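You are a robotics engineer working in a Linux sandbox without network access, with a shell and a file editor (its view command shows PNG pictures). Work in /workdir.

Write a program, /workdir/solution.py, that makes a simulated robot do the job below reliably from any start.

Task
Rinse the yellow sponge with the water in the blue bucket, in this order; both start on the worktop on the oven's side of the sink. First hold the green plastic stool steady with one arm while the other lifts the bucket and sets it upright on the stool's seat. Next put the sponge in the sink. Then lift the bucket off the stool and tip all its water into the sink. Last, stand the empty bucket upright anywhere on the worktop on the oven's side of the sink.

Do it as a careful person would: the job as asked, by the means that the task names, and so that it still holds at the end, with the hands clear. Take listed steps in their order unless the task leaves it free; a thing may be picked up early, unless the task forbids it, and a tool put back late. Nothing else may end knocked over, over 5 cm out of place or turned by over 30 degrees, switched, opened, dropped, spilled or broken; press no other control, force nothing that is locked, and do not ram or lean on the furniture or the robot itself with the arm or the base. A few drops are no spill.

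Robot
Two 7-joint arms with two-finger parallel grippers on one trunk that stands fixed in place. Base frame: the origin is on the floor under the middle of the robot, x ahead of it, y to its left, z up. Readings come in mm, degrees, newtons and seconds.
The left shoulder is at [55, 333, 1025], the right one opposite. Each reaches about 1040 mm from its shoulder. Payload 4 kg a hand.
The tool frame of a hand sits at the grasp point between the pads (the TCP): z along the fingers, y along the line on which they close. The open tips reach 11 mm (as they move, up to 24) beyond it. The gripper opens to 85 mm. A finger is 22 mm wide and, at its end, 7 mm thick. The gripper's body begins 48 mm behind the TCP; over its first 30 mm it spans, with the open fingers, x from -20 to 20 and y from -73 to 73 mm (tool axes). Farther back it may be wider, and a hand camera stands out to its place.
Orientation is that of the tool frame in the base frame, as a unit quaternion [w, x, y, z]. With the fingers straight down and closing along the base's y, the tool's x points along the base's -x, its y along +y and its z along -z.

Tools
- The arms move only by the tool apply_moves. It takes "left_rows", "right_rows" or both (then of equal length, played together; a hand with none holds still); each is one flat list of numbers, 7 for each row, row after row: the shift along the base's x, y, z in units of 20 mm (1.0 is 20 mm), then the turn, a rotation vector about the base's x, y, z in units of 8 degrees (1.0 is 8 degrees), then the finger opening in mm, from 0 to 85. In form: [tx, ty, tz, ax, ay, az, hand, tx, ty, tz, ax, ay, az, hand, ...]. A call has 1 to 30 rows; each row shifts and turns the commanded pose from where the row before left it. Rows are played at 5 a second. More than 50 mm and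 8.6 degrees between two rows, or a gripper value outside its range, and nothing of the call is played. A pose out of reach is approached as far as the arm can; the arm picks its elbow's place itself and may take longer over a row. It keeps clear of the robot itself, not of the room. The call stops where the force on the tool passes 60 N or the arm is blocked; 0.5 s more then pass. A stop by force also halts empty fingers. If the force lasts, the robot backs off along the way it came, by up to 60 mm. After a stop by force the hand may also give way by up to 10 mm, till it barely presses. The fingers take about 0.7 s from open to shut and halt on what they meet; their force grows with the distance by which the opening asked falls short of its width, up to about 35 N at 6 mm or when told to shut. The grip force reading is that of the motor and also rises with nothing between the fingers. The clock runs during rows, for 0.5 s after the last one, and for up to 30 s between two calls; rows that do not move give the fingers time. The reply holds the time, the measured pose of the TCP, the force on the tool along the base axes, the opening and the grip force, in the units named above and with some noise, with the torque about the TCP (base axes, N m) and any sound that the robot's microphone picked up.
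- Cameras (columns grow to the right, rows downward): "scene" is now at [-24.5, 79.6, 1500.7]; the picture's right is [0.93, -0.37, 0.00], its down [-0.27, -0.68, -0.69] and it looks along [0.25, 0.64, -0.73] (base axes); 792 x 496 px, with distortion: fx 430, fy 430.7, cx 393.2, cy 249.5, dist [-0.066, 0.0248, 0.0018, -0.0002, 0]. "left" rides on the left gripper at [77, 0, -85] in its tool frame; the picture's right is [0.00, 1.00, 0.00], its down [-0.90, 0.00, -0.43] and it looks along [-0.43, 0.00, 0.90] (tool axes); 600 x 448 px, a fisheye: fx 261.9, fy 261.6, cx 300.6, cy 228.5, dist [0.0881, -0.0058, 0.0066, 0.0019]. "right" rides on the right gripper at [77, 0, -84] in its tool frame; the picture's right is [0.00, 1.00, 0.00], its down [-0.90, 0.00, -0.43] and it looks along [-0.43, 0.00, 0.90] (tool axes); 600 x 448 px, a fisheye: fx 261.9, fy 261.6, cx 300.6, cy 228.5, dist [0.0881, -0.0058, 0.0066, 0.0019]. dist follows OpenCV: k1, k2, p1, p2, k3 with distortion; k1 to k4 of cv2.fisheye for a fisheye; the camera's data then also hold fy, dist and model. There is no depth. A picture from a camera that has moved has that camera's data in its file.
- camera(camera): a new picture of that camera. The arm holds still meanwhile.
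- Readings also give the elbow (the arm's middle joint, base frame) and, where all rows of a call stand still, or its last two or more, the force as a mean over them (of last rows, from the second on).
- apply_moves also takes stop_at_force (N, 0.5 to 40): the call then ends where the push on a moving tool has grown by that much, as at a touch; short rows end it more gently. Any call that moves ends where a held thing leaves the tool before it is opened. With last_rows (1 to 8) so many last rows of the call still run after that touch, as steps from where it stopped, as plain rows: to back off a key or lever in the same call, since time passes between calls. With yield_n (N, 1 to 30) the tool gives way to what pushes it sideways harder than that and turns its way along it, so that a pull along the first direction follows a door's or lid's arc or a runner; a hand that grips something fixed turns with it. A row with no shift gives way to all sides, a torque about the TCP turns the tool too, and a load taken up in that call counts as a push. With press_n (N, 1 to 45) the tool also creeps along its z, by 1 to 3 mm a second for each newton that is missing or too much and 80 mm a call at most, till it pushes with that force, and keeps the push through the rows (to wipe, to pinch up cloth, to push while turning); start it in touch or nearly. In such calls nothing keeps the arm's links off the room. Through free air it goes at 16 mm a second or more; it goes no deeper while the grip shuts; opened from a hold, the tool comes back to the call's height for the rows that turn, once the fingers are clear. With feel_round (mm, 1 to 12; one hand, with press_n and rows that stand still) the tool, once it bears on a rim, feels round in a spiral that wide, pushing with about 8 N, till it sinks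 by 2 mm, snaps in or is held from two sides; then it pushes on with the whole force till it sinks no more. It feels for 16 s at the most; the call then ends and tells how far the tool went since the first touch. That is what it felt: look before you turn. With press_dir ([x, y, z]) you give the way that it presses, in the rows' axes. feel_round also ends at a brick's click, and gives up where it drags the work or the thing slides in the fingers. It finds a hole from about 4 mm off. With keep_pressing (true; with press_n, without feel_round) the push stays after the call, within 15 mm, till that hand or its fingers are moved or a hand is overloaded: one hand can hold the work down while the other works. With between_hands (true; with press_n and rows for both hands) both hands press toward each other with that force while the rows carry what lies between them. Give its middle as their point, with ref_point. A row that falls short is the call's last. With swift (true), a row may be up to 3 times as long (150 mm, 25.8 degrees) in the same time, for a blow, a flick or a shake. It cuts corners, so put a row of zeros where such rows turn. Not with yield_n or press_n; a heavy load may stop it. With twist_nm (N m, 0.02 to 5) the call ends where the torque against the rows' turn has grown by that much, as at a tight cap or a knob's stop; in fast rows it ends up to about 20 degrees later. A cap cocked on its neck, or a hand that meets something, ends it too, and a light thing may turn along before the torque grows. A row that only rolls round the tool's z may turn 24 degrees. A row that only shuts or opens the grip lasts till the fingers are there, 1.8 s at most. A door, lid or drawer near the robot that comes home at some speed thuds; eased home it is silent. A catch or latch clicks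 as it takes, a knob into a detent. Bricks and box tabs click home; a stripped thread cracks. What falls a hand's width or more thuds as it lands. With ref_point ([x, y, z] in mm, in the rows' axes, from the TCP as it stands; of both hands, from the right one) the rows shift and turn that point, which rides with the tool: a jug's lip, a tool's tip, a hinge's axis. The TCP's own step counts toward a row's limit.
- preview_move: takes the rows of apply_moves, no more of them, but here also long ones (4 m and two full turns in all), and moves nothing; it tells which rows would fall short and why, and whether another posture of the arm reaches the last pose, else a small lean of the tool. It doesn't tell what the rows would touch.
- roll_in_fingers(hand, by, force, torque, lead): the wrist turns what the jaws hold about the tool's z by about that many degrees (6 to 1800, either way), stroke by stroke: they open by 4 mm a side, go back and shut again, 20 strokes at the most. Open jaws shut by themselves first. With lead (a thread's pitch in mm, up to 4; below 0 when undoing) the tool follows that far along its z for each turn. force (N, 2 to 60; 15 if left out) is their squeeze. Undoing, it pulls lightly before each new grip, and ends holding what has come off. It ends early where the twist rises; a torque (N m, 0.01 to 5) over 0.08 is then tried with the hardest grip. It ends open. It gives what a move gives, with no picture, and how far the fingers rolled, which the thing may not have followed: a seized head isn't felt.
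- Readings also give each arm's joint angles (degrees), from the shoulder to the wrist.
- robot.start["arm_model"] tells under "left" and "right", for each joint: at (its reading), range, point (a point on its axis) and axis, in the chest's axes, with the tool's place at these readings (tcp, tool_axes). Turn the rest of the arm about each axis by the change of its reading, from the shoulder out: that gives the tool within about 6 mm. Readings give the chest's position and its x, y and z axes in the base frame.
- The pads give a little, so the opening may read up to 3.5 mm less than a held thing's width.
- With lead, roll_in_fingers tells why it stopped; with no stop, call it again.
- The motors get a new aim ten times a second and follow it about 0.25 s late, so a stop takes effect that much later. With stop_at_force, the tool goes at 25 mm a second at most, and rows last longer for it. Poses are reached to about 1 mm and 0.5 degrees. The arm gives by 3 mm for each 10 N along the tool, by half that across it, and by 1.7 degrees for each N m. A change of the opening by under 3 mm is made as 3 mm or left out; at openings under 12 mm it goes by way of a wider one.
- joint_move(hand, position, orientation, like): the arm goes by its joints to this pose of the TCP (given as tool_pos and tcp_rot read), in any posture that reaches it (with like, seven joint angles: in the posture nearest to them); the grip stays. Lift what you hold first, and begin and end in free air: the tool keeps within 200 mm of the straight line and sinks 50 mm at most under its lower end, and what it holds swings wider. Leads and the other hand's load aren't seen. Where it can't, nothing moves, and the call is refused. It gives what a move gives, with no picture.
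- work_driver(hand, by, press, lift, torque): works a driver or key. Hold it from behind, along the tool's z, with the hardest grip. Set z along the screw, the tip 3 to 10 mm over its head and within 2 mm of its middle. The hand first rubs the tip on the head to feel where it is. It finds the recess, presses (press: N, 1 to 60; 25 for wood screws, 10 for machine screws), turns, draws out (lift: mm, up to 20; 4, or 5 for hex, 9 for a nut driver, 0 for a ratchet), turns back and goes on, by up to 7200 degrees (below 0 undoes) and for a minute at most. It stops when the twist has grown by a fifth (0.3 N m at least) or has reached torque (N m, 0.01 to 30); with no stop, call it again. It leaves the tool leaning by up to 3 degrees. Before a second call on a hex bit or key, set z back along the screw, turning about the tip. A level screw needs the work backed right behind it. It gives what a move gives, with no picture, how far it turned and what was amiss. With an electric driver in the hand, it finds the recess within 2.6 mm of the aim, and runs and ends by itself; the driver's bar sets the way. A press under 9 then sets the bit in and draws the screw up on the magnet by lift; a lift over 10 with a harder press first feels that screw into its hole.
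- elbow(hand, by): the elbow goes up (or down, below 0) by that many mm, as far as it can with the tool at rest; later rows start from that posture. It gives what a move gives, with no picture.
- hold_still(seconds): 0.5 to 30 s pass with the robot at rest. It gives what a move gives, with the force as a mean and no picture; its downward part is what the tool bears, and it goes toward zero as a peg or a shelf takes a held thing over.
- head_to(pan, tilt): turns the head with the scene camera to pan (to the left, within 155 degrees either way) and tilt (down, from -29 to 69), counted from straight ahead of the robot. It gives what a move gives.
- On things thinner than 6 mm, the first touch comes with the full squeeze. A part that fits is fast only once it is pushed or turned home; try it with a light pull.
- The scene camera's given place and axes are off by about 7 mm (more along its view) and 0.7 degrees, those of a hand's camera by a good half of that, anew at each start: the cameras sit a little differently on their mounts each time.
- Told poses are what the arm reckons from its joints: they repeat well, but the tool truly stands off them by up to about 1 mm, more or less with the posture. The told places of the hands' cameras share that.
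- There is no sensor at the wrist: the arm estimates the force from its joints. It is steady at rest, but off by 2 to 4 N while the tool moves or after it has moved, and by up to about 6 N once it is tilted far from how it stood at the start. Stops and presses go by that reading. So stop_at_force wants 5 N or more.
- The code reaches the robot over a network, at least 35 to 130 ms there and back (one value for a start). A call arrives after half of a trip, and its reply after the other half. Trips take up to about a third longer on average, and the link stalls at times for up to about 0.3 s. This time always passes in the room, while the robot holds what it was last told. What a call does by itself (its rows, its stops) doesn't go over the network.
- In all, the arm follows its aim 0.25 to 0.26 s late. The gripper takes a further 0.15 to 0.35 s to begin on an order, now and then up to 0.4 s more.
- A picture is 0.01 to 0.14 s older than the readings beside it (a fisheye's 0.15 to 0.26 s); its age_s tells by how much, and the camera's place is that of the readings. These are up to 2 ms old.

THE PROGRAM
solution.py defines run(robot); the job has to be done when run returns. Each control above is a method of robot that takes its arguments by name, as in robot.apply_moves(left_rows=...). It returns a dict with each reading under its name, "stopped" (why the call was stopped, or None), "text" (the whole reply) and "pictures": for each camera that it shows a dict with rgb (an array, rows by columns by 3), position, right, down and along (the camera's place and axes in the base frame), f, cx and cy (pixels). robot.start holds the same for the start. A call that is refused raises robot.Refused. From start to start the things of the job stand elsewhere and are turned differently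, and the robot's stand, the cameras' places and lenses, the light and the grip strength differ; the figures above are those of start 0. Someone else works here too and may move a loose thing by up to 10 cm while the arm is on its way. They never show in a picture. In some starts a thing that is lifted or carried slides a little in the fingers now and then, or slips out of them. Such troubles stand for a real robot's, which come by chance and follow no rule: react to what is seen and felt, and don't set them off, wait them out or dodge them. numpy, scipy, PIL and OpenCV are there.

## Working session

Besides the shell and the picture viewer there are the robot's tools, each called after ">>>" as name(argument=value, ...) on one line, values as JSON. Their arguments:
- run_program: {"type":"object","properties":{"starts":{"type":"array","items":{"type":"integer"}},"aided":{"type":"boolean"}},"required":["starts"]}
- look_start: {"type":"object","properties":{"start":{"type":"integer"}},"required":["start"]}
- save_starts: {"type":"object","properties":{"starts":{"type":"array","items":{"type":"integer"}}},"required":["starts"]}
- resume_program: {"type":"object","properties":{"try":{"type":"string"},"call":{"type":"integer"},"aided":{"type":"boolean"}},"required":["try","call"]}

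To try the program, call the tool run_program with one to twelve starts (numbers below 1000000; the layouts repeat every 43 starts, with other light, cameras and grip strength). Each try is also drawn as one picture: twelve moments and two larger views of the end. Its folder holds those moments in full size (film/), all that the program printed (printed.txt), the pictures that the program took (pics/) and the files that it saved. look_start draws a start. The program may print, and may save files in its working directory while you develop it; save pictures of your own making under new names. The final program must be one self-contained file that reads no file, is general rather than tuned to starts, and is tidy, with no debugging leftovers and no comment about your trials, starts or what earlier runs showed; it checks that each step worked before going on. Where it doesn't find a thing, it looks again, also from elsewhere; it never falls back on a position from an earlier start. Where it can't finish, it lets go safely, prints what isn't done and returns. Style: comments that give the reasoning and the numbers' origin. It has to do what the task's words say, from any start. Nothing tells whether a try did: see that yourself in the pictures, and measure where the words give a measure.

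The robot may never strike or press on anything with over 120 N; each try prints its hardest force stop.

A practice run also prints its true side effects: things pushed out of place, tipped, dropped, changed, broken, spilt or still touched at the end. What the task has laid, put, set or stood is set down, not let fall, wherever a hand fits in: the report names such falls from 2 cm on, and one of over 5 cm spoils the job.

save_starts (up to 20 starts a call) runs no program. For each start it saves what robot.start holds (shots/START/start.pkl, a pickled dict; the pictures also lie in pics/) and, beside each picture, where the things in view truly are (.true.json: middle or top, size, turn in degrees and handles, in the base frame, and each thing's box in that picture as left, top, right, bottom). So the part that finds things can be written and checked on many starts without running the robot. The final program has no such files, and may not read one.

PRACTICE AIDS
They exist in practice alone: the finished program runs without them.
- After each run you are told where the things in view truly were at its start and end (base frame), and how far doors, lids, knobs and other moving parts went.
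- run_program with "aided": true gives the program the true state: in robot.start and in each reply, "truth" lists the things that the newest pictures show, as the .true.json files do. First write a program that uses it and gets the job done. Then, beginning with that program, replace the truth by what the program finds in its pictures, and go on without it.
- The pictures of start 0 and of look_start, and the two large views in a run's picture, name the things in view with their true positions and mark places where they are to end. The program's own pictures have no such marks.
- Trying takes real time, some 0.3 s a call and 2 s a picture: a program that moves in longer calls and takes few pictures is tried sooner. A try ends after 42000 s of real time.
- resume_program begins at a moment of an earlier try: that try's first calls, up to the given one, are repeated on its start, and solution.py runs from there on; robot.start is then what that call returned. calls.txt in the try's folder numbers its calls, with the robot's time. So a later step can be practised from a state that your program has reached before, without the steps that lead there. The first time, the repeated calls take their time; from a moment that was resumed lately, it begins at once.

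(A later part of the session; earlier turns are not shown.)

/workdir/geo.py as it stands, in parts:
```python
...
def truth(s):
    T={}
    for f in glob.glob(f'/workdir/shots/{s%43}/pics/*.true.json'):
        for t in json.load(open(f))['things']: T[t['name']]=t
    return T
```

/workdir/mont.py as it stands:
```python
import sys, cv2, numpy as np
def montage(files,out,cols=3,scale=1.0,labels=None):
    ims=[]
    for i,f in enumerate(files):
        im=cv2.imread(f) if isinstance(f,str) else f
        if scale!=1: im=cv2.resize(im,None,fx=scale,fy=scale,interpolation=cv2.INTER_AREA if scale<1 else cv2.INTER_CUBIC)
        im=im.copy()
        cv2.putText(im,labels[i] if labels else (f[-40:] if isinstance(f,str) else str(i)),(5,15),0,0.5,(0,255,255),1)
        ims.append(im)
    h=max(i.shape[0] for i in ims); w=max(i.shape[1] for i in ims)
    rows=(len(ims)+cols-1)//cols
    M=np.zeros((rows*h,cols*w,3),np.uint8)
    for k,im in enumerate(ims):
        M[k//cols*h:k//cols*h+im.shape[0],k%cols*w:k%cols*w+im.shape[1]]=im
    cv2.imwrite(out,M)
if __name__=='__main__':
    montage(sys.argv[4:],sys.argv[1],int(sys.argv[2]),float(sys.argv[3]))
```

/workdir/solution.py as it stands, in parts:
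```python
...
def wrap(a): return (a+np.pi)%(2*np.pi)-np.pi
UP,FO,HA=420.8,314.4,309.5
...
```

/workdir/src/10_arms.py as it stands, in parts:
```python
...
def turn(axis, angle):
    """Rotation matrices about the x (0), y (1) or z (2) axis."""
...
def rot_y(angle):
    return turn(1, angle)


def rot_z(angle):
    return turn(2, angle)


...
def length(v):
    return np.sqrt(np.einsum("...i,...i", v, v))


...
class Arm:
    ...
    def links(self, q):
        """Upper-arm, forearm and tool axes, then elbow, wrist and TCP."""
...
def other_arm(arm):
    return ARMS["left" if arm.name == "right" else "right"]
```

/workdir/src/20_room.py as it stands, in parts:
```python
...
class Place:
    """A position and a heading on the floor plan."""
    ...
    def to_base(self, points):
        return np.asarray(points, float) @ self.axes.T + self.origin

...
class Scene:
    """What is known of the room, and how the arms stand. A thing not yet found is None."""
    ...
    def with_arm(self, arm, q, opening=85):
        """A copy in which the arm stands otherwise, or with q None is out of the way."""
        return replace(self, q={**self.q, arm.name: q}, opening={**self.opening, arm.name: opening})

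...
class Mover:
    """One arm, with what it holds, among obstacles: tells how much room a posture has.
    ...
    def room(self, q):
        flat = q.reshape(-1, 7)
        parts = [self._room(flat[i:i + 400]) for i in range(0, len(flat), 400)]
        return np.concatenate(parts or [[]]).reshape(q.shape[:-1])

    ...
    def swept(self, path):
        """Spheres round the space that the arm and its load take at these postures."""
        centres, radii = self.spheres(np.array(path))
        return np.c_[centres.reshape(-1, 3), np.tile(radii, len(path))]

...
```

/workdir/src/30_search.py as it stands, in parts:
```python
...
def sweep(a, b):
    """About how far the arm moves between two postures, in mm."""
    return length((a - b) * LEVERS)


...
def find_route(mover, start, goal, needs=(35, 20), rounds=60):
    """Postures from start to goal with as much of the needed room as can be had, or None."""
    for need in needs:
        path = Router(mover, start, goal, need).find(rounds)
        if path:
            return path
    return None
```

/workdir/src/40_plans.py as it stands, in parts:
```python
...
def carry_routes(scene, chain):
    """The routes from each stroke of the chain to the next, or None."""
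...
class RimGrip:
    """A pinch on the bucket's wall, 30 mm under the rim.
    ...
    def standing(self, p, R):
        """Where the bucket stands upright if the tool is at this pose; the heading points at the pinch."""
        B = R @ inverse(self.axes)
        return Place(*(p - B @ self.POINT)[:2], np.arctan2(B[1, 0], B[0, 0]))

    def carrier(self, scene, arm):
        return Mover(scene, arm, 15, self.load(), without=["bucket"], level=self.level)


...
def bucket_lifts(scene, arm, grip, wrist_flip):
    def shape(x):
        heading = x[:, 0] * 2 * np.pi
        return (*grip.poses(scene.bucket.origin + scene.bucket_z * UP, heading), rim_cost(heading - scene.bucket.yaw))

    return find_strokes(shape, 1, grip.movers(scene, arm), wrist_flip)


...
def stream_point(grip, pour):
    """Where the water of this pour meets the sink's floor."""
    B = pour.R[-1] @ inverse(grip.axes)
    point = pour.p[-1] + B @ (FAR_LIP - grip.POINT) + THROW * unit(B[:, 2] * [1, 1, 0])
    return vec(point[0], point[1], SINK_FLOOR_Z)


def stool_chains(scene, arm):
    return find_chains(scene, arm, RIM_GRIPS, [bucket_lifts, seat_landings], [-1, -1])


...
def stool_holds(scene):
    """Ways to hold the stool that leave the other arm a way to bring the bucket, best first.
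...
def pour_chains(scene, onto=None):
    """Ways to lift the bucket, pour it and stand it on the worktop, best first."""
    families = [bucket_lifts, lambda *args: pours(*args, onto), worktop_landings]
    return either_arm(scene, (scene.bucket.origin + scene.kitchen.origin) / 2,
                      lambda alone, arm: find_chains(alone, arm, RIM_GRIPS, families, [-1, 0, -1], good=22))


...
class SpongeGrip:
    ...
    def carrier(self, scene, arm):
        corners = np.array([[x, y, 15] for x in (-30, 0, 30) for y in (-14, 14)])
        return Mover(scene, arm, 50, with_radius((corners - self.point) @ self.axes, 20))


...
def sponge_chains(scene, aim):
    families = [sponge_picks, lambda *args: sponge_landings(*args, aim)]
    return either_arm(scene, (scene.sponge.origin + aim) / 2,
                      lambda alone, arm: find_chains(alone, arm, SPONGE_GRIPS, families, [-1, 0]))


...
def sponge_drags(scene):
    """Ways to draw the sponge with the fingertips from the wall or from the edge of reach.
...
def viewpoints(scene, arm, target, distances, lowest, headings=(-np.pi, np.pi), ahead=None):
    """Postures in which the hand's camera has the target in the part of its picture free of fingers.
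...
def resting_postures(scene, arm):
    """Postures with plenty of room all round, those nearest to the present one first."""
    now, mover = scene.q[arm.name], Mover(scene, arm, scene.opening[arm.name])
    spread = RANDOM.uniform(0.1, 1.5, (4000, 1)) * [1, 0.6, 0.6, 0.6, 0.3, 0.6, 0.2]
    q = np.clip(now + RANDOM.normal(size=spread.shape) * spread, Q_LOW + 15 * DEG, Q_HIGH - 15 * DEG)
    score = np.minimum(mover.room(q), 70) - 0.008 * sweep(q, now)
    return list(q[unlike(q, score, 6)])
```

```bash
cd /workdir; cat > src/50_body.py <<'E'


# ----------------------------------------------------------------------------
# Moving the robot.
# ----------------------------------------------------------------------------
class Hitch(Exception):
    """A step did not work."""


class Body:
    """The robot's controls in terms of poses and postures; keeps the scene's arms up to date."""
    GUARD = 14      # N: well over the 6 N by which the force estimate may stray

    def __init__(self, robot):
        self.robot, self.readings = robot, {}
        self.scene = Scene({}, {name: 85 for name in ARMS})
        self._note(robot.start)

    def _note(self, reply):
        self.readings.update(reply)
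        for name in ARMS:
            self.scene.q[name] = np.array(self.readings[name + "_joint angles"]) * DEG
        return reply

    def call(self, control, **arguments):
        return self._note(getattr(self.robot, control)(**arguments))

    def pose(self, arm):
        w, x, y, z = self.readings[arm.name + "_tcp_rot"]
        return np.array(self.readings[arm.name + "_tool_pos"]), Rotation.from_quat([x, y, z, w]).as_matrix()

    def width(self, arm):
        return self.readings[arm.name + "_width"]

    def force(self, arm, seconds=0.6):
        return np.array(self.call("hold_still", seconds=seconds)[arm.name + "_ft_force"])

    def rows(self, arm, rows, **options):
        flat = [float(value) for row in rows for value in (*row, self.scene.opening[arm.name])]
        return self.call("apply_moves", **{arm.name + "_rows": flat}, **options)

    def grip(self, arm, opening):
        """Open or shut the jaws; gives the width at which they come to rest."""
        self.scene.opening[arm.name] = opening
        self.rows(arm, np.zeros((3, 6)))
        return self.width(arm)

    def glide(self, arm, positions, axes, pace=1.0, **options):
        """Straight lines through tool poses, at pace times 75 mm or 15 degrees a second.

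        Tells whether the tool got to the last one.
        """
        p, R = self.pose(arm)
        rows = []
        for next_p, next_R in zip(positions, axes):
            step = np.r_[(next_p - p) / 20, Rotation.from_matrix(next_R @ R.T).as_rotvec() / (8 * DEG)]
            count = int(max(length(step[:3]) / 0.75, length(step[3:]) / 0.375) / pace) + 1
            rows += [step / count] * count
            p, R = next_p, next_R
        for first in range(0, len(rows), 30):
            if self.rows(arm, rows[first:first + 30], **options)["stopped"]:
                return False
        now_p, now_R = self.pose(arm)
        return length(now_p - p) < 15 and Rotation.from_matrix(now_R @ R.T).magnitude() < 6 * DEG

    def follow(self, arm, path):
        """Go through postures by the joints; tells whether the arm kept to them."""
        for start, goal in zip(path, path[1:]):
            for q in self._legs(arm, start, goal):
                if not self._joint_move(arm, q):
                    print('OFF PATH', (self.scene.q[arm.name] / DEG).round(), (q / DEG).round())
                    return False
        return True

    def _legs(self, arm, start, goal):
        """Cut a way where joint_move would leave it: that allows 200 mm of bulge and 50 of sag."""
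        way = arm.pose(np.linspace(start, goal, 15))[0]
        bulge = length(way - np.linspace(way[0], way[-1], 15)).max()
        if bulge < 140 and way[:, 2].min() > min(way[0, 2], way[-1, 2]) - 30:
            return [goal]
        middle = (start + goal) / 2
        return self._legs(arm, start, middle) + self._legs(arm, middle, goal)

    def _joint_move(self, arm, q):
        if sweep(self.scene.q[arm.name], q) < 5:
            return True
        p, R = arm.pose(q)
        try:
            reply = self.call("joint_move", hand=arm.name, position=p.tolist(), like=(q / DEG).tolist(),
                              orientation=np.roll(Rotation.from_matrix(R).as_quat(), 1).tolist())
            if reply["stopped"]:
                print('STOPPED', reply["stopped"])
                return False
        except self.robot.Refused as e:
            print('REFUSED', e, (self.scene.q[arm.name] / DEG).round(), (q / DEG).round())
            if not self.glide(arm, *arm.pose(np.linspace(self.scene.q[arm.name], q, 8)[1:])):
                return False
        elbows = arm.links(np.array([self.scene.q[arm.name], q]))[3]
        return length(elbows[0] - elbows[1]) < 30 and sweep(self.scene.q[arm.name], q) < 400

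    def travel(self, mover, goal):
        """Find a route to the posture and take it, anew if the arm strays; tells whether it arrived."""
        for _ in range(3):
            path = find_route(mover, self.scene.q[mover.arm.name], goal, needs=(35, 20, 8))
            if path is None:
                print('NO ROUTE')
                return False
            if self.follow(mover.arm, path):
                return True
        return False

    def travel_empty(self, arm, goal):
        return self.travel(Mover(self.scene, arm, self.scene.opening[arm.name]), goal)

    def face(self, point):
        """Turn the head to a point; its camera sits about 1500 mm up, on the mast."""
        x, y, z = point - np.array([-50, 0, 1500])
        pan, tilt = np.arctan2(y, x) / DEG, np.arctan2(-z, np.hypot(x, y)) / DEG
        self.call("head_to", pan=float(np.clip(pan, -150, 150)), tilt=float(np.clip(tilt, -25, 68)))
E
cat > aided.py <<'E'


class Job:
    def __init__(self, robot):
        self.body = Body(robot)
        self.scene = self.body.scene
        self.truth = {}
        self.see(None)

    def see(self, camera):
        if camera: self.body.call("camera", camera=camera)
        for t in self.body.readings.get("truth") or []: self.truth[t["name"]] = t
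        T = self.truth; sc = self.scene
        if "sink bowl inside" in T: sc.kitchen = Place(*T["sink bowl inside"]["top"][:2], T["sink bowl inside"]["yaw"] * DEG)
        if "plastic stool" in T: sc.stool = Place(*T["plastic stool"]["centre"][:2], T["plastic stool"]["yaw"] * DEG)
        if "bucket" in T: sc.bucket = Place(*T["bucket"]["centre"][:2], (T["bucket"]["yaw"] - 90) * DEG)
        if "sponge" in T:
            c = np.array(T["sponge"]["corners"])[:, :2]; e = max([c[1] - c[0], c[2] - c[1]], key=lambda v: v @ v)
            sc.sponge = Place(*T["sponge"]["centre"][:2], np.arctan2(e[1], e[0]))

    def log(self, tag, arm=None):
        r = self.body.readings; T = {t["name"]: t for t in r.get("truth") or []}
        s = "%6.1f %s" % (r["clock"], tag)
        if arm: s += " F %s T %s w %.1f q %s" % (r[arm.name + "_ft_force"], r[arm.name + "_torque"], r[arm.name + "_width"], (self.scene.q[arm.name] / DEG).round().astype(int).tolist())
        if "bucket" in T: s += " | b %s yaw %s tilt %s" % (T["bucket"]["centre"], T["bucket"]["yaw"], T["bucket"]["tilt"])
        if "plastic stool" in T: s += " st %s %s" % (T["plastic stool"]["centre"][:2], T["plastic stool"]["yaw"])
        if "sponge" in T: s += " sp %s" % T["sponge"]["centre"]
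        print(s, r.get("stopped") or "", *[l for l in r["text"].split("\n") if "reach" in l or "sound" in l or "hear" in l])

    def look(self, arm, target, distances, lowest, ahead=None):
        for q in viewpoints(self.scene, arm, target, distances, lowest, ahead=ahead)[:3]:
            if self.body.travel_empty(arm, q):
                self.see(arm.name); return
        print('no view')

    def make_way(self, arm, reserved):
        scene = replace(self.scene, reserved=reserved)
        if Mover(scene, arm, 85).room(scene.q[arm.name]) > 45: return
        for q in resting_postures(scene, arm):
            if self.body.travel_empty(arm, q): return

    def lift(self, chain):
        body, arm, s = self.body, chain.arm, chain.strokes[0]
        assert body.travel_empty(arm, s.q[0])
        body.grip(arm, 60); self.see(arm.name); self.log("over rim", arm)
        print(body.glide(arm, s.p[1:2], s.R[1:2], stop_at_force=body.GUARD))
        body.grip(arm, 0); self.see(arm.name); self.log("pinched", arm)
        print(body.glide(arm, s.p[2:], s.R[2:]), (s.q[-1] / DEG).round())
        body.force(arm); self.see(arm.name); self.log("lifted", arm)

    def land(self, chain, z):
        body, arm, s = self.body, chain.arm, chain.strokes[-1]
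        assert body.travel(chain.grip.carrier(self.scene, arm), s.q[-1])
        body.force(arm); self.see(arm.name); self.log("above", arm)
        for k in (3, 2, 1):
            ok = body.glide(arm, s.p[k:k + 1], s.R[k:k + 1], pace=0.6); body.force(arm); self.log("down %d %s" % (k, ok), arm)
        body.grip(arm, 60); self.log("open", arm)
        print(body.glide(arm, s.p[:1], s.R[:1]), chain.grip.standing(s.p[1], s.R[1]).origin, (s.q[0] / DEG).round())
        self.scene.bucket_z = z
        self.see(arm.name); self.log("left it", arm); body.grip(arm, 85)

    def run(self):
        body, scene = self.body, self.scene
        pan = body.readings["head pan, tilt"][0]
        for d in (-45, 45, 0):
            body.call("head_to", pan=pan + d, tilt=52); self.see("scene")
        hold = stool_holds(scene)[0]; arm, s = hold.arm, hold.stroke; carrier = other_arm(arm)
        print("hold", arm.name, hold.pressing, s.room, hold.chain.score)
        self.look(carrier, scene.bucket.origin + 1175 * UP, (230, 380), 55 * DEG, hold.chain.strokes[0].q[0])
        self.make_way(carrier, Mover(scene, arm, 85).swept(s.q))
        self.look(arm, scene.stool.origin + SEAT_Z * UP, (330, 520), 35 * DEG, s.q[0])
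        if hold.pressing: body.grip(arm, 0)
        assert body.travel_empty(arm, s.q[0])
        self.see(arm.name); self.log("before stool", arm)
        if hold.pressing:
            print(body.glide(arm, s.p[1:] + 3 * UP, s.R[1:], stop_at_force=8)); self.log("at stool", arm)
            body.rows(arm, np.zeros((12, 6)), press_n=12, press_dir=[0, 0, -1], keep_pressing=True)
        else:
            print(body.glide(arm, s.p[1:], s.R[1:], stop_at_force=body.GUARD)); self.see(arm.name); self.log("at stool", arm)
            body.grip(arm, 0)
        self.see(arm.name); self.log("holding", arm)
        chain = next(c for c in [hold.chain] + stool_chains(scene, carrier) if carry_routes(scene, c))
        body.face(scene.stool.origin + 600 * UP); self.see("scene")
        self.lift(chain); self.land(chain, SEAT_Z); self.log("holder", arm); self.see("scene")
        if not hold.pressing: body.grip(arm, 85)
        print(body.glide(arm, s.p[:1], s.R[:1])); self.log("let go", arm); body.grip(arm, 85)

        pour = pour_chains(scene)[0]; aim = stream_point(pour.grip, pour.strokes[1])
        body.face(scene.kitchen.to_base([-400, 100, WORKTOP_Z])); self.see("scene")
        if scene.sponge is None: self.look(carrier, scene.kitchen.to_base([-480, 100, WORKTOP_Z]), (350, 550), 30 * DEG)
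        for _ in range(3):
            chains = sponge_chains(scene, aim)
            if chains and chains[0].score > 5: break
            drag = sponge_drags(scene)[0]; arm, s = drag.arm, drag.stroke
            self.make_way(other_arm(arm), Mover(scene, arm, 85).swept(s.q))
            self.look(arm, scene.sponge.origin + 930 * UP, (200, 350), 30 * DEG, s.q[0])
            body.grip(arm, 0); assert body.travel_empty(arm, s.q[0]); self.see(arm.name); self.log("over sponge", arm)
            print(body.glide(arm, s.p[1:2] - 5 * UP, s.R[1:2], pace=0.4)); body.force(arm); self.log("pressing", arm)
            print(body.glide(arm, s.p[2:3] - 5 * UP, s.R[2:3], pace=0.5)); self.log("dragged %s" % (s.p[2] - s.p[1]), arm)
            print(body.glide(arm, s.p[3:], s.R[3:])); body.grip(arm, 85); self.see(arm.name); self.log("after drag", arm)
        chain = chains[0]; arm = chain.arm; pick, landing = chain.strokes
        print("sponge", arm.name, chain.score, SPONGE_GRIPS.index(chain.grip))
        self.make_way(other_arm(arm), Mover(scene, arm, 85).swept(np.r_[pick.q, landing.q]))
        self.look(arm, scene.sponge.origin + 930 * UP, (200, 350), 30 * DEG, pick.q[0])
        assert body.travel_empty(arm, pick.q[0]); body.grip(arm, chain.grip.OPENING); self.see(arm.name); self.log("over sponge", arm)
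        print(body.glide(arm, pick.p[1:2], pick.R[1:2], stop_at_force=body.GUARD))
        body.grip(arm, 45); self.log("gripped", arm); print(body.readings[arm.name + "_grasp_force"])
        print(body.glide(arm, pick.p[2:], pick.R[2:])); self.see(arm.name); self.log("lifted", arm)
        assert body.travel(chain.grip.carrier(scene, arm), landing.q[0]); self.see(arm.name); self.log("over sink", arm)
        print(body.glide(arm, landing.p[1:], landing.R[1:], stop_at_force=8)); self.log("in sink", arm)
        body.grip(arm, chain.grip.OPENING)
        print(body.glide(arm, landing.p[1::-1], landing.R[1::-1])); self.see(arm.name); self.log("out", arm); body.grip(arm, 85)

        for chain in pour_chains(scene, scene.sponge.origin):
            arm = chain.arm; routes = carry_routes(scene.with_arm(other_arm(arm), None), chain)
            if routes: break
        print("pour", arm.name, chain.score, [s.room for s in chain.strokes], chain.grip.cost / 6 / DEG)
        mover = chain.grip.carrier(scene, arm)
        self.make_way(other_arm(arm), mover.swept(np.concatenate([s.q for s in chain.strokes] + routes)))
        self.look(arm, scene.bucket.origin + 715 * UP, (230, 380), 55 * DEG, chain.strokes[0].q[0])
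        self.lift(chain); s = chain.strokes[1]
        body.face(scene.kitchen.origin + 950 * UP)
        assert body.travel(chain.grip.carrier(scene, arm), s.q[0]); body.force(arm); self.log("at sink", arm)
        for k in range(1, len(s.q)):
            ok = body.follow(arm, s.q[k - 1:k + 1]); self.log("tilt %d %s" % (POUR_TILTS[k] / DEG, ok), arm)
            body.force(arm, 2); self.see(arm.name); self.log("   later", arm)
            if k in (3, 4): self.see("scene")
        print(body.follow(arm, s.q[::-1])); body.force(arm); self.log("back", arm)
        self.land(chain, WORKTOP_Z); self.see("scene")


def run(robot):
    Job(robot).run()
E
cat src/*.py aided.py > solution.py; python3 -c "import solution"
```

```text
(no output)
```

>>> run_program(starts=[3], aided=true)

```text
start 3: the program ran to its end; ended at 274 s after 125 calls; force stops 2, the hardest at 66 N; side effects: none; picture: runs/012_start3/film.png
truly, at the start (base frame, mm): plastic stool middle [579.0, 255.0, 225.0], turned -9.0 degrees; bucket middle [208.0, 747.0, 1042.0], turned -84.0 degrees; green stool seat top [579.0, 255.0, 450.0], turned -9.0 degrees; sponge middle [110.0, 963.0, 926.0]; sink bowl inside top [672.0, 793.0, 740.0], turned 0.0 degrees; sink bowl middle [672.0, 794.0, 752.0], turned 0.0 degrees; left baking unit worktop top [44.0, 788.0, 910.0], turned 0.0 degrees; bucket handle middle [76.0, 733.0, 1148.0], turned to 93.0 degrees (shut 93.0, open -93.0)
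truly, at the end (base frame, mm): plastic stool middle [583.0, 247.0, 225.0], turned -11.0 degrees; bucket middle [232.0, 866.0, 1042.0], turned -33.0 degrees; green stool seat top [583.0, 247.0, 450.0], turned -11.0 degrees; sink bowl inside top [672.0, 793.0, 740.0], turned 0.0 degrees; sink bowl middle [672.0, 794.0, 752.0], turned 0.0 degrees; left baking unit worktop top [44.0, 788.0, 910.0], turned 0.0 degrees; bucket handle middle [159.0, 754.0, 1148.0], turned to 93.0 degrees (shut 93.0, open -93.0); steel mixing bowl middle [-160.0, 930.0, 965.0], turned 180.0 degrees; kitchen scale middle [-180.0, 660.0, 919.0], turned 0.0 degrees
truly, parts that move: bucket handle turns from 93 (shut) to -93 (open) degrees: 93 at the start, 72.8 to 93 on the way, 93 at the end; left baking unit sink cupboard door turns from 0 (shut) to 94 (open) degrees: 0 at the start, 0 to 0 on the way, 0 at the end; top baking unit drawer slides from 0 (shut) to 475 (open) mm: 0 at the start, 0 to 0 on the way, 0 at the end; kitchen scale tare button slides from 0 (shut) to 2 (open) mm: -0 at the start, -0 to -0 on the way, -0 at the end; tap spout turns from 0 (shut) to 60 (open) degrees: 0 at the start, 0 to 0 on the way, 0 at the end; second baking unit drawer slides from 0 (shut) to 475 (open) mm: 0 at the start, 0 to 0 on the way, 0 at the end; tap lever turns from 0 (shut) to 40 (open) degrees: -0 at the start, -0 to -0 on the way, -0 at the end
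] T [0.07, -1.04, -0.44] w 14.7 q [129, -38, 138, 66, 98, 106, -23] | b [327.0, 876.0, 1092.0] yaw -83.0 tilt 69 st [583.0, 247.0] -11.0 sp [555.0, 813.0, 756.0] 
 230.5    later F [-1.8, -2.1, -11.1] T [0.05, -1.05, -0.47] w 14.7 q [129, -38, 138, 66, 99, 106, -24] | b [326.0, 878.0, 1092.0] yaw -83.0 tilt 69 st [583.0, 247.0] -11.0 sp [555.0, 813.0, 756.0] 
 232.1 tilt 92 True F [-1.1, -3.7, -7.7] T [0.01, -0.85, -0.48] w 14.7 q [141, -48, 147, 58, 107, 110, -15] | b [358.0, 871.0, 1093.0] yaw -100.0 tilt 83 st [583.0, 247.0] -11.0 sp [555.0, 813.0, 756.0] 
 234.7    later F [-1.4, -3.3, -3.7] T [0.15, -0.62, -0.56] w 14.7 q [142, -48, 148, 58, 107, 110, -15] | b [355.0, 872.0, 1095.0] yaw -101.0 tilt 84 st [583.0, 247.0] -11.0 sp [555.0, 813.0, 756.0] 
REFUSED it found no way there; nothing moved [142. -48. 148.  58. 107. 110. -15.] [157. -68. 159.  23. 116. 107.   8.]
 239.2 tilt 106 True F [-2.5, -3.7, -3.9] T [0.14, -0.63, -0.5] w 14.7 q [157, -69, 155, 22, 119, 108, 9] | b [445.0, 853.0, 1098.0] yaw -118.0 tilt 97 st [583.0, 247.0] -11.0 
 241.8    later F [-2.8, -3.6, -3.7] T [0.14, -0.66, -0.54] w 14.7 q [157, -69, 155, 22, 119, 108, 9] | b [444.0, 853.0, 1099.0] yaw -118.0 tilt 97 st [583.0, 247.0] -11.0 
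True
 252.9 back F [1.6, -4.3, -5.4] T [0.76, 0.0, -0.01] w 9.9 q [57, -18, 84, 85, 65, 80, -41] | b [266.0, 837.0, 1085.0] yaw -62.0 tilt 41 st [583.0, 247.0] -11.0 
 255.3 above F [-0.5, -4.4, -5.2] T [0.67, -0.23, -0.33] w 9.9 q [55, -12, 92, 83, 56, 72, -33] | b [273.0, 843.0, 1097.0] yaw -65.0 tilt 41 st [583.0, 247.0] -11.0 
 258.3 down 3 False F [-2.3, -3.5, 36.3] T [0.48, 0.0, -0.15] w 9.9 q [55, -11, 92, 88, 58, 68, -38] | b [275.0, 844.0, 1077.0] yaw -64.0 tilt 42 st [583.0, 247.0] -11.0 
 261.1 down 2 False F [-0.5, -1.6, -3.6] T [0.31, -0.12, -0.23] w 12.0 q [39, -14, 80, 91, 56, 63, -37] | b [265.0, 854.0, 1083.0] yaw -65.0 tilt 38 st [583.0, 247.0] -11.0 
 266.6 down 1 True F [-2.3, -1.4, 12.4] T [-0.16, -0.79, 0.03] w 16.1 q [18, -42, 70, 102, 56, 51, -37] | b [240.0, 854.0, 1059.0] yaw -53.0 tilt 11 st [583.0, 247.0] -11.0 
 269.6 open F [0.1, -2.4, -1.1] T [0.48, -0.25, 0.03] w 60.5 q [18, -42, 70, 101, 55, 52, -36] | b [232.0, 866.0, 1042.0] yaw -33.0 tilt 0 st [583.0, 247.0] -11.0 
True [227.60063874 829.20290762   0.        ] [  3. -13.  87.  89.  -1.  48.  11.]
 271.4 left it F [1.3, -2.2, -2.9] T [0.58, -0.34, 0.07] w 60.5 q [19, -38, 66, 92, 52, 61, -29] | b [232.0, 866.0, 1042.0] yaw -33.0 tilt 0 st [583.0, 247.0] -11.0
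```

```bash
cd /workdir; cut -c1-230 runs/012_start3/printed.txt | head -75; ls runs/012_start3/pics/*.png | xargs -n1 basename | tr '\n' ' '
```

```text
hold right False 36.080657958984375 33.255552367047116
  28.4 before stool F [0.0, 1.5, 0.4] T [-0.56, -0.05, 0.08] w 85.1 q [26, 108, 0, 80, -130, 52, 7] | b [208.0, 747.0, 1042.0] yaw -84.0 tilt 0 st [579.0, 255.0] -9.0 sp [110.0, 963.0, 926.0] 
True
  33.6 at stool F [-1.1, 0.1, -0.5] T [-0.23, -0.2, -0.14] w 85.1 q [33, 119, -4, 53, -125, 40, -6] | b [208.0, 747.0, 1042.0] yaw -84.0 tilt 0 st [579.0, 255.0] -9.0 sp [110.0, 963.0, 926.0] 
  36.0 holding F [-2.9, 2.3, -0.9] T [-0.11, 0.82, 0.02] w 51.5 q [32, 119, -4, 52, -121, 40, -10] | b [208.0, 747.0, 1042.0] yaw -84.0 tilt 0 st [581.0, 251.0] -10.0 sp [110.0, 963.0, 926.0] 
  54.4 over rim F [1.0, -2.0, -1.1] T [0.43, -0.05, 0.18] w 60.5 q [-68, 26, 59, 52, 136, -108, 52] | b [208.0, 747.0, 1042.0] yaw -84.0 tilt 0 st [582.0, 250.0] -10.0 sp [110.0, 963.0, 926.0] 
True
  60.6 pinched F [0.8, 0.9, -1.3] T [0.1, -0.51, 0.38] w 19.6 q [-59, 24, 60, 72, 140, -93, 58] | b [211.0, 745.0, 1042.0] yaw -84.0 tilt 0 st [582.0, 250.0] -10.0 sp [110.0, 963.0, 926.0] 
True [ 11.  23. 106.  69. 165. -88.  36.]
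  65.9 lifted F [-0.2, -3.4, -13.2] T [1.0, 0.19, -0.13] w 20.5 q [10, 24, 108, 68, 163, -89, 38] | b [265.0, 707.0, 1114.0] yaw -90.0 tilt 35 st [582.0, 250.0] -10.0 sp [110.0, 963.0, 926.0] 
  76.5 above F [0.9, -1.2, -10.2] T [0.34, 0.09, -0.08] w 9.2 q [27, 68, 39, 48, 161, -96, -87] | b [620.0, 266.0, 640.0] yaw -58.0 tilt 41 st [583.0, 250.0] -11.0 
  79.5 down 3 False F [-4.1, -2.1, 26.7] T [0.27, 0.63, 0.0] w 9.2 q [28, 71, 42, 47, 158, -96, -86] | b [621.0, 264.0, 618.0] yaw -58.0 tilt 41 st [583.0, 250.0] -11.0 
  82.8 down 2 False F [-1.4, -1.3, 4.5] T [0.23, -0.16, -0.08] w 11.5 q [40, 63, 49, 74, 153, -74, -82] | b [613.0, 263.0, 617.0] yaw -52.0 tilt 32 st [583.0, 250.0] -11.0 
  88.0 down 1 True F [2.1, 3.1, 22.4] T [-0.26, -0.65, 0.39] w 13.6 q [52, 56, 38, 120, 134, -17, -76] | b [583.0, 264.0, 585.0] yaw -46.0 tilt 1 st [583.0, 248.0] -11.0 
  90.3 open F [-1.1, -2.3, 0.0] T [0.33, -0.26, 0.06] w 60.5 q [52, 59, 38, 118, 134, -19, -76] | b [582.0, 266.0, 582.0] yaw -45.0 tilt 0 st [582.0, 247.0] -11.0 
True [578.84829915 255.04839365   0.        ] [ 62.  49.  52. 120. 143. -30. -80.]
  92.4 left it F [1.3, -3.4, 0.3] T [0.37, -0.06, 0.18] w 60.5 q [62, 50, 53, 120, 142, -31, -79] | b [582.0, 266.0, 582.0] yaw -45.0 tilt 0 st [582.0, 247.0] -11.0 
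  94.3 holder F [0.1, -1.9, 0.1] T [-0.02, 1.87, 0.45] w 49.7 q [32, 119, -4, 51, -117, 40, -15] | b [583.0, 266.0, 582.0] yaw -45.0 tilt 0 st [583.0, 247.0] -11.0 
True
  98.5 let go F [0.5, 0.5, 0.7] T [-0.47, 0.21, -0.07] w 84.9 q [25, 108, -1, 80, -130, 51, 8] | b [583.0, 266.0, 582.0] yaw -45.0 tilt 0 st [583.0, 247.0] -11.0 sp [110.0, 963.0, 926.0] 
sponge left 36.23858052032557 0
 132.2 over sponge F [0.6, -1.1, 0.8] T [0.15, 0.14, 0.02] w 80.5 q [-86, 50, 0, 32, 0, 98, 63] | b [583.0, 266.0, 582.0] yaw -45.0 tilt 0 st [583.0, 247.0] -11.0 sp [110.0, 963.0, 926.0] 
True
 138.6 gripped F [1.5, -2.6, 2.0] T [0.35, 0.21, 0.06] w 47.1 q [-86, 50, 0, 48, 0, 81, 63] | b [583.0, 266.0, 582.0] yaw -45.0 tilt 0 st [583.0, 247.0] -11.0 sp [111.0, 963.0, 926.0] 
7.4
True
 140.2 lifted F [0.4, -2.3, -0.3] T [0.59, 0.1, -0.04] w 46.7 q [-86, 50, 0, 38, 0, 93, 63] | b [583.0, 266.0, 582.0] yaw -45.0 tilt 0 st [583.0, 247.0] -11.0 sp [110.0, 962.0, 988.0] 
 146.1 over sink F [-0.2, -0.8, -0.1] T [0.2, 0.03, 0.21] w 46.7 q [-44, 59, 2, 22, 0, 96, 160] | b [583.0, 266.0, 582.0] yaw -45.0 tilt 0 st [583.0, 247.0] -11.0 sp [554.0, 809.0, 968.0] 
True
 155.4 in sink F [0.7, -1.1, 1.7] T [0.41, 0.06, 0.11] w 46.7 q [-43, 66, 2, 47, -1, 64, 160] | b [583.0, 266.0, 582.0] yaw -45.0 tilt 0 st [583.0, 247.0] -11.0 sp [555.0, 813.0, 757.0] 
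True
 160.9 out F [1.1, -2.8, -0.4] T [0.38, 0.08, 0.03] w 80.0 q [-44, 58, 1, 23, 0, 95, 160] | b [583.0, 266.0, 582.0] yaw -45.0 tilt 0 st [583.0, 247.0] -11.0 sp [555.0, 813.0, 756.0] 
pour left 24.245658554928497 [np.float64(40.0), np.float64(40.0), np.float64(40.0)] 45.0
 195.4 over rim F [-0.7, -3.0, -1.8] T [0.54, -0.42, -0.13] w 60.0 q [62, 57, 36, 109, 16, 42, -139] | b [583.0, 266.0, 582.0] yaw -45.0 tilt 0 st [583.0, 247.0] -11.0 sp [555.0, 813.0, 756.0] 
True
 201.3 pinched F [-0.1, -1.8, 1.9] T [0.36, -0.21, -0.07] w 24.4 q [59, 68, 32, 105, 14, 36, -142] | b [586.0, 260.0, 582.0] yaw -48.0 tilt 0 st [583.0, 247.0] -11.0 sp [555.0, 813.0, 756.0] 
True [  31.   72.   18.   47.   19.   96. -101.]
 206.4 lifted F [-0.3, -2.5, -13.1] T [0.4, -0.06, -0.12] w 19.6 q [34, 72, 24, 48, 15, 95, -98] | b [627.0, 279.0, 638.0] yaw -56.0 tilt 42 st [583.0, 247.0] -11.0 sp [555.0, 813.0, 756.0] 
 215.9 at sink F [-0.3, -3.4, -12.6] T [1.01, -0.48, -0.31] w 10.3 q [57, -18, 84, 85, 65, 80, -41] | b [265.0, 827.0, 1086.0] yaw -62.0 tilt 40 st [583.0, 247.0] -11.0 sp [555.0, 813.0, 756.0] 
 218.5 tilt 48 True F [-1.6, -3.9, -11.6] T [-0.13, -0.71, -0.29] w 10.3 q [98, -25, 112, 75, 80, 95, -37] | b [281.0, 850.0, 1093.0] yaw -73.0 tilt 57 st [583.0, 247.0] -11.0 sp [555.0, 813.0, 756.0] 
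 221.1    later F [0.4, -5.3, -10.7] T [0.2, -0.58, -0.12] w 10.3 q [98, -25, 112, 75, 81, 96, -37] | b [280.0, 851.0, 1093.0] yaw -73.0 tilt 57 st [583.0, 247.0] -11.0 sp [555.0, 813.0, 756.0] 
 223.1 tilt 64 True F [-1.3, -3.1, -12.2] T [0.21, -0.68, -0.33] w 13.1 q [118, -32, 129, 68, 91, 102, -29] | b [319.0, 876.0, 1092.0] yaw -74.0 tilt 60 st [583.0, 247.0] -11.0 sp [555.0, 813.0, 756.0] 
 225.7    later F [-1.7, -2.5, -12.2] T [0.13, -0.78, -0.49] w 13.1 q [118, -32, 129, 68, 91, 102, -29] | b [320.0, 876.0, 1092.0] yaw -74.0 tilt 60 st [583.0, 247.0] -11.0 sp [555.0, 813.0, 756.0] 
 227.9 tilt 78 True F [-2.2, -2.7, -11.2] T [0.07, -1.04, -0.44] w 14.7 q [129, -38, 138, 66, 98, 106, -23] | b [327.0, 876.0, 1092.0] yaw -83.0 tilt 69 st [583.0, 247.0] -11.0 sp [555.0, 813.0, 756.0] 
 230.5    later F [-1.8, -2.1, -11.1] T [0.05, -1.05, -0.47] w 14.7 q [129, -38, 138, 66, 99, 106, -24] | b [326.0, 878.0, 1092.0] yaw -83.0 tilt 69 st [583.0, 247.0] -11.0 sp [555.0, 813.0, 756.0] 
 232.1 tilt 92 True F [-1.1, -3.7, -7.7] T [0.01, -0.85, -0.48] w 14.7 q [141, -48, 147, 58, 107, 110, -15] | b [358.0, 871.0, 1093.0] yaw -100.0 tilt 83 st [583.0, 247.0] -11.0 sp [555.0, 813.0, 756.0] 
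 234.7    later F [-1.4, -3.3, -3.7] T [0.15, -0.62, -0.56] w 14.7 q [142, -48, 148, 58, 107, 110, -15] | b [355.0, 872.0, 1095.0] yaw -101.0 tilt 84 st [583.0, 247.0] -11.0 sp [555.0, 813.0, 756.0] 
REFUSED it found no way there; nothing moved [142. -48. 148.  58. 107. 110. -15.] [157. -68. 159.  23. 116. 107.   8.]
 239.2 tilt 106 True F [-2.5, -3.7, -3.9] T [0.14, -0.63, -0.5] w 14.7 q [157, -69, 155, 22, 119, 108, 9] | b [445.0, 853.0, 1098.0] yaw -118.0 tilt 97 st [583.0, 247.0] -11.0 
 241.8    later F [-2.8, -3.6, -3.7] T [0.14, -0.66, -0.54] w 14.7 q [157, -69, 155, 22, 119, 108, 9] | b [444.0, 853.0, 1099.0] yaw -118.0 tilt 97 st [583.0, 247.0] -11.0 
True
 252.9 back F [1.6, -4.3, -5.4] T [0.76, 0.0, -0.01] w 9.9 q [57, -18, 84, 85, 65, 80, -41] | b [266.0, 837.0, 1085.0] yaw -62.0 tilt 41 st [583.0, 247.0] -11.0 
 255.3 above F [-0.5, -4.4, -5.2] T [0.67, -0.23, -0.33] w 9.9 q [55, -12, 92, 83, 56, 72, -33] | b [273.0, 843.0, 1097.0] yaw -65.0 tilt 41 st [583.0, 247.0] -11.0 
 258.3 down 3 False F [-2.3, -3.5, 36.3] T [0.48, 0.0, -0.15] w 9.9 q [55, -11, 92, 88, 58, 68, -38] | b [275.0, 844.0, 1077.0] yaw -64.0 tilt 42 st [583.0, 247.0] -11.0 
 261.1 down 2 False F [-0.5, -1.6, -3.6] T [0.31, -0.12, -0.23] w 12.0 q [39, -14, 80, 91, 56, 63, -37] | b [265.0, 854.0, 1083.0] yaw -65.0 tilt 38 st [583.0, 247.0] -11.0 
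 266.6 down 1 True F [-2.3, -1.4, 12.4] T [-0.16, -0.79, 0.03] w 16.1 q [18, -42, 70, 102, 56, 51, -37] | b [240.0, 854.0, 1059.0] yaw -53.0 tilt 11 st [583.0, 247.0] -11.0 
 269.6 open F [0.1, -2.4, -1.1] T [0.48, -0.25, 0.03] w 60.5 q [18, -42, 70, 101, 55, 52, -36] | b [232.0, 866.0, 1042.0] yaw -33.0 tilt 0 st [583.0, 247.0] -11.0 
True [227.60063874 829.20290762   0.        ] [  3. -13.  87.  89.  -1.  48.  11.]
 271.4 left it F [1.3, -2.2, -2.9] T [0.58, -0.34, 0.07] w 60.5 q [19, -38, 66, 92, 52, 61, -29] | b [232.0, 866.0, 1042.0] yaw -33.0 tilt 0 st [583.0, 247.0] -11.0 
000_left.png 000_right.png 000_scene.png 002_scene.png 004_scene.png 006_scene.png 009_left.png 012_right.png 016_right.png 019_right.png 021_right.png 024_scene.png 032_left.png 036_left.png 040_left.png 045_left.png 057_left.png 059_scene.png 066_scene.png 071_left.png 075_left.png 080_left.png 083_left.png 088_left.png 093_left.png 098_left.png 101_left.png 105_left.png 114_left.png 117_left.png 121_left.png 122_scene.png 125_left.png 126_scene.png 130_left.png 140_left.png 150_left.png 152_scene.png 
```

```bash
cd /workdir/runs/012_start3/pics; python3 ../../../mont.py ../../../v/a.png 3 0.9 009_left.png 032_left.png 036_left.png 040_left.png 045_left.png 057_left.png 101_left.png 105_left.png 114_left.png; grep -n "stop" ../calls.txt | cut -c1-200 | head; head -c 1500 ../calls.txt
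```

```text
1 1.6 s head_to
2 1.7 s camera
3 3.9 s head_to
4 4.0 s camera
5 5.6 s head_to
6 5.8 s camera
7 15.2 s joint_move
8 15.3 s camera
9 20.6 s joint_move
10 20.7 s camera
11 26.1 s joint_move
12 28.4 s joint_move
13 28.6 s camera
14 33.6 s apply_moves
15 33.7 s camera
16 36.0 s apply_moves
17 36.2 s camera
18 38.8 s head_to
19 38.9 s camera
20 42.4 s joint_move
21 45.8 s joint_move
22 49.2 s joint_move
23 52.6 s joint_move
24 54.4 s apply_moves
25 54.6 s camera
26 58.5 s apply_moves
27 60.6 s apply_moves
28 60.8 s camera
29 64.7 s apply_moves
30 65.9 s hold_still
31 66.0 s camera
32 68.2 s joint_move
33 75.3 s joint_move
34 76.5 s hold_still
35 76.6 s camera
36 78.2 s apply_moves
37 79.5 s hold_still
38 81.6 s apply_moves
39 82.8 s hold_still
40 86.8 s apply_moves
41 88.0 s hold_still
42 90.3 s apply_moves
43 92.4 s apply_moves
44 92.5 s camera
45 94.3 s apply_moves
46 94.4 s camera
47 96.2 s apply_moves
48 98.5 s apply_moves
49 99.7 s apply_moves
50 113.5 s head_to
51 113.6 s camera
52 116.5 s joint_move
53 119.1 s joint_move
54 123.1 s joint_move
55 123.2 s camera
56 130.6 s joint_move
57 132.2 s apply_moves
58 132.3 s camera
59 136.6 s apply_moves
60 138.6 s apply_moves
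61 140.2 s apply_moves
62 140.4 s camera
63 146.1 s joint_move
64 146.2 s camera
65 155.4 s apply_moves
66 157.1 s apply_moves
67 160.9 s apply_moves
68 161.0 s camera
69 162.6 s apply_moves
70 176.0 s joint_move
71 177.5 s joint_move
72 177.6 s camera
73 191.7 s joint_move
74 193.8 s joint_move
75 195.4 s apply
```

View /workdir/v/a.png

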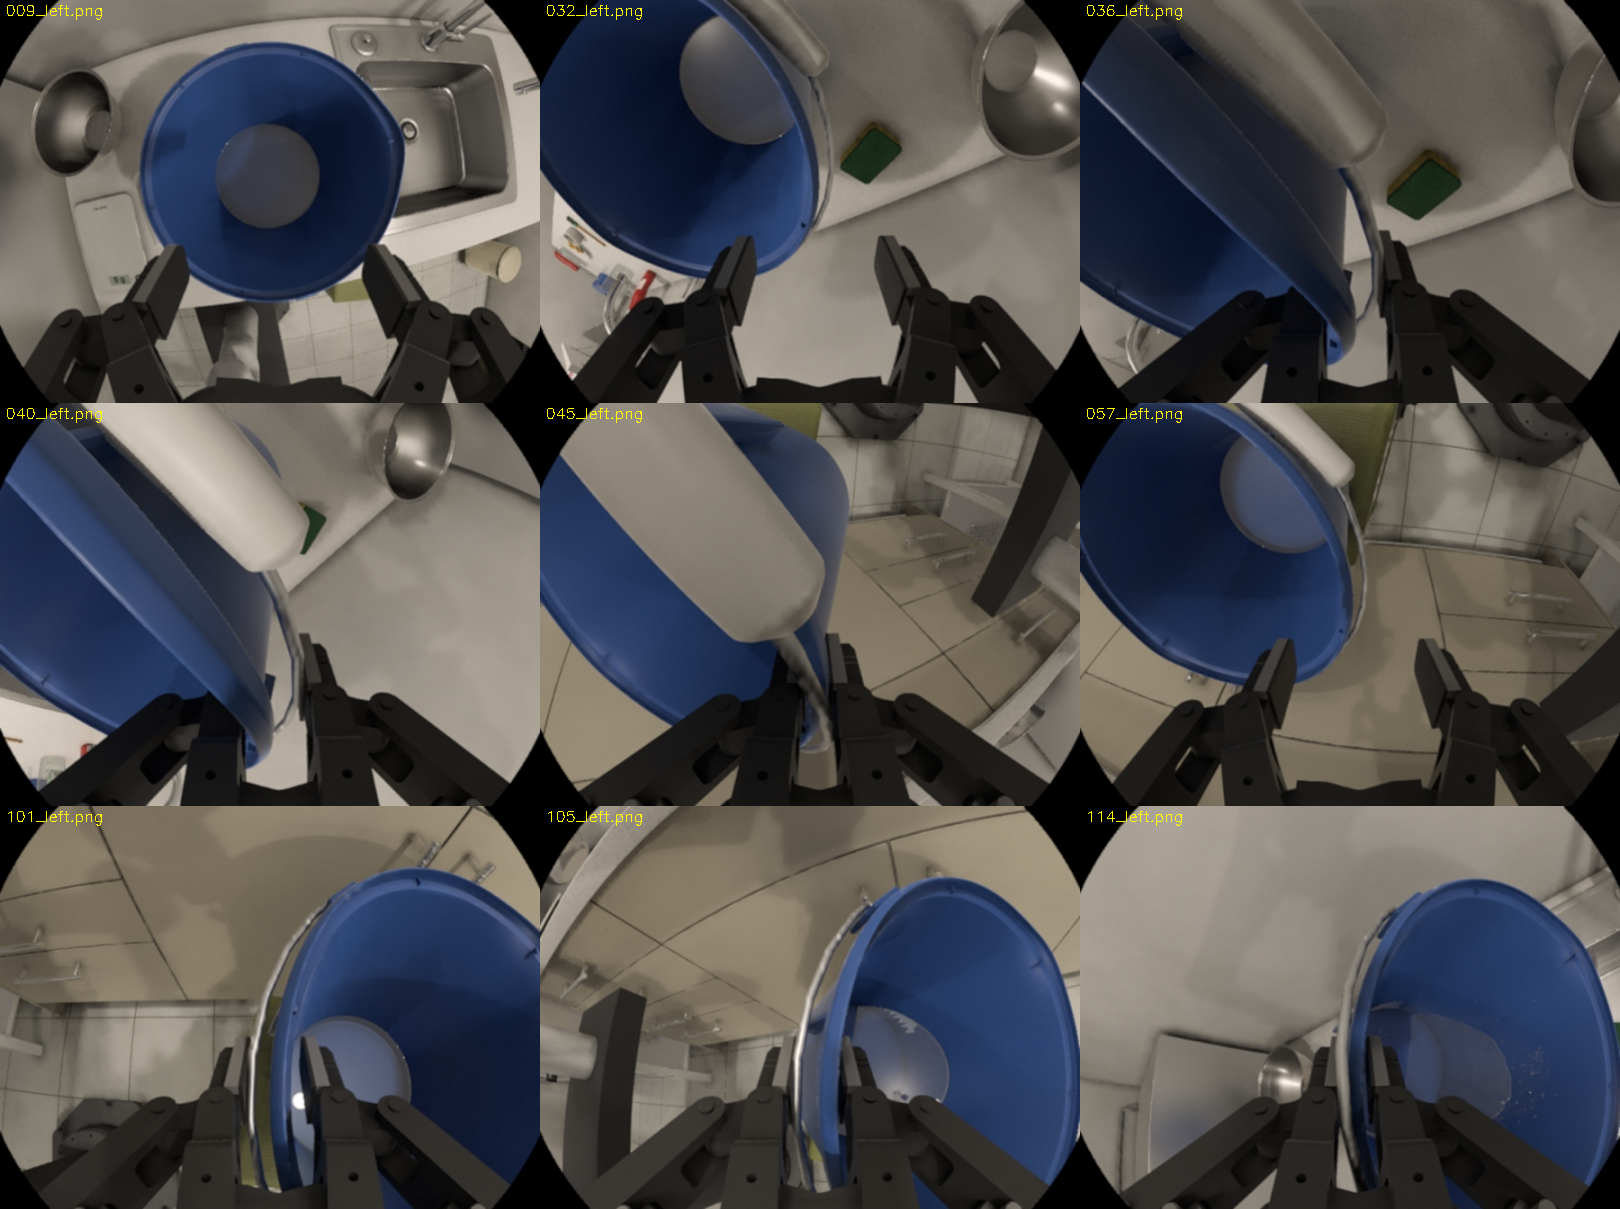

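```bash
cd /workdir
python3 - <<'E'
s=open('aided.py').read()
s=s.replace('''    def look(self, arm,''','''    def inhand(self, arm, grip):
        T = {t["name"]: t for t in self.body.readings.get("truth") or []}
        if "bucket" not in T: return "?"
        p, R = self.body.pose(arm); b = T["bucket"]
        def res(x):
            B = R @ (rot_y(x[0] * DEG) @ turn(0, x[1] * DEG) @ rot_z(x[3] * DEG) @ grip.axes).T
            c = p + B @ (np.array([0, 0, 132.5]) - grip.POINT - x[2] * UP)
            return np.r_[c - b["centre"], 2 * (np.arccos(B[2, 2]) / DEG - b["tilt"]), 0.3 * x[3]]
        r = least_squares(res, np.zeros(4))
        return "sag %.0f twist %.0f slide %.0f yaw %.0f (res %.0f) w %.1f Fz %.1f" % (-r.x[0], r.x[1], r.x[2], r.x[3], length(r.fun), self.body.width(arm), self.body.readings[arm.name + "_ft_force"][2])

    def look(self, arm,''')
open('aided.py','w').write(s)
E
cat > e6.py <<'E'
def run(robot):
    global rim_cost
    J=Job(robot); body,scene=J.body,J.scene
    pan = body.readings["head pan, tilt"][0]
    for d in (-45, 0):
        body.call("head_to", pan=pan + d, tilt=52); J.see("scene")
    arm=ARMS['left']
    rim_cost=lambda a: 0*a
    trials=[(180,0),(165,33),(140,45),(120,18),(107,0),(180,45),(140,0),(120,45)]
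    cur=None
    for rel,lean in trials:
        best=None
        for flip in (1,-1):
            g=RimGrip(lean*DEG,flip)
            rim_cost=lambda a: 3*np.abs(np.abs(wrap(a))/DEG-rel)
            for wf in (1,-1):
                for s in bucket_lifts(scene,arm,g,wf)[:1]:
                    if best is None or s.score>best[0].score: best=(s,g)
        if best is None or best[0].score<0: print(rel,lean,'no'); continue
        s,g=best
        body.travel_empty(arm,s.q[0]); body.grip(arm,60); body.glide(arm,s.p[1:2],s.R[1:2]); body.grip(arm,0); J.see('left')
        print(rel,lean,'true rel %.0f'%(wrap(g.standing(s.p[1],s.R[1]).yaw-scene.bucket.yaw)/DEG),'pinched',J.inhand(arm,g))
        body.glide(arm,s.p[2:],s.R[2:]); body.force(arm); print('    lifted',J.inhand(arm,g))
        body.glide(arm,s.p[[4,4]]+[[30,0,0],[0,0,0]],s.R[[4,4]],pace=2); body.force(arm,6); J.see('left'); print('    later ',J.inhand(arm,g))
        body.glide(arm,s.p[3:0:-1],s.R[3:0:-1],pace=.7); body.force(arm); print('    down  ',J.inhand(arm,g))
        body.grip(arm,60); body.glide(arm,s.p[:1],s.R[:1]); J.see('left'); J.log('free')
E
cat src/*.py aided.py e6.py > solution.py
```

```text
(no output)
```

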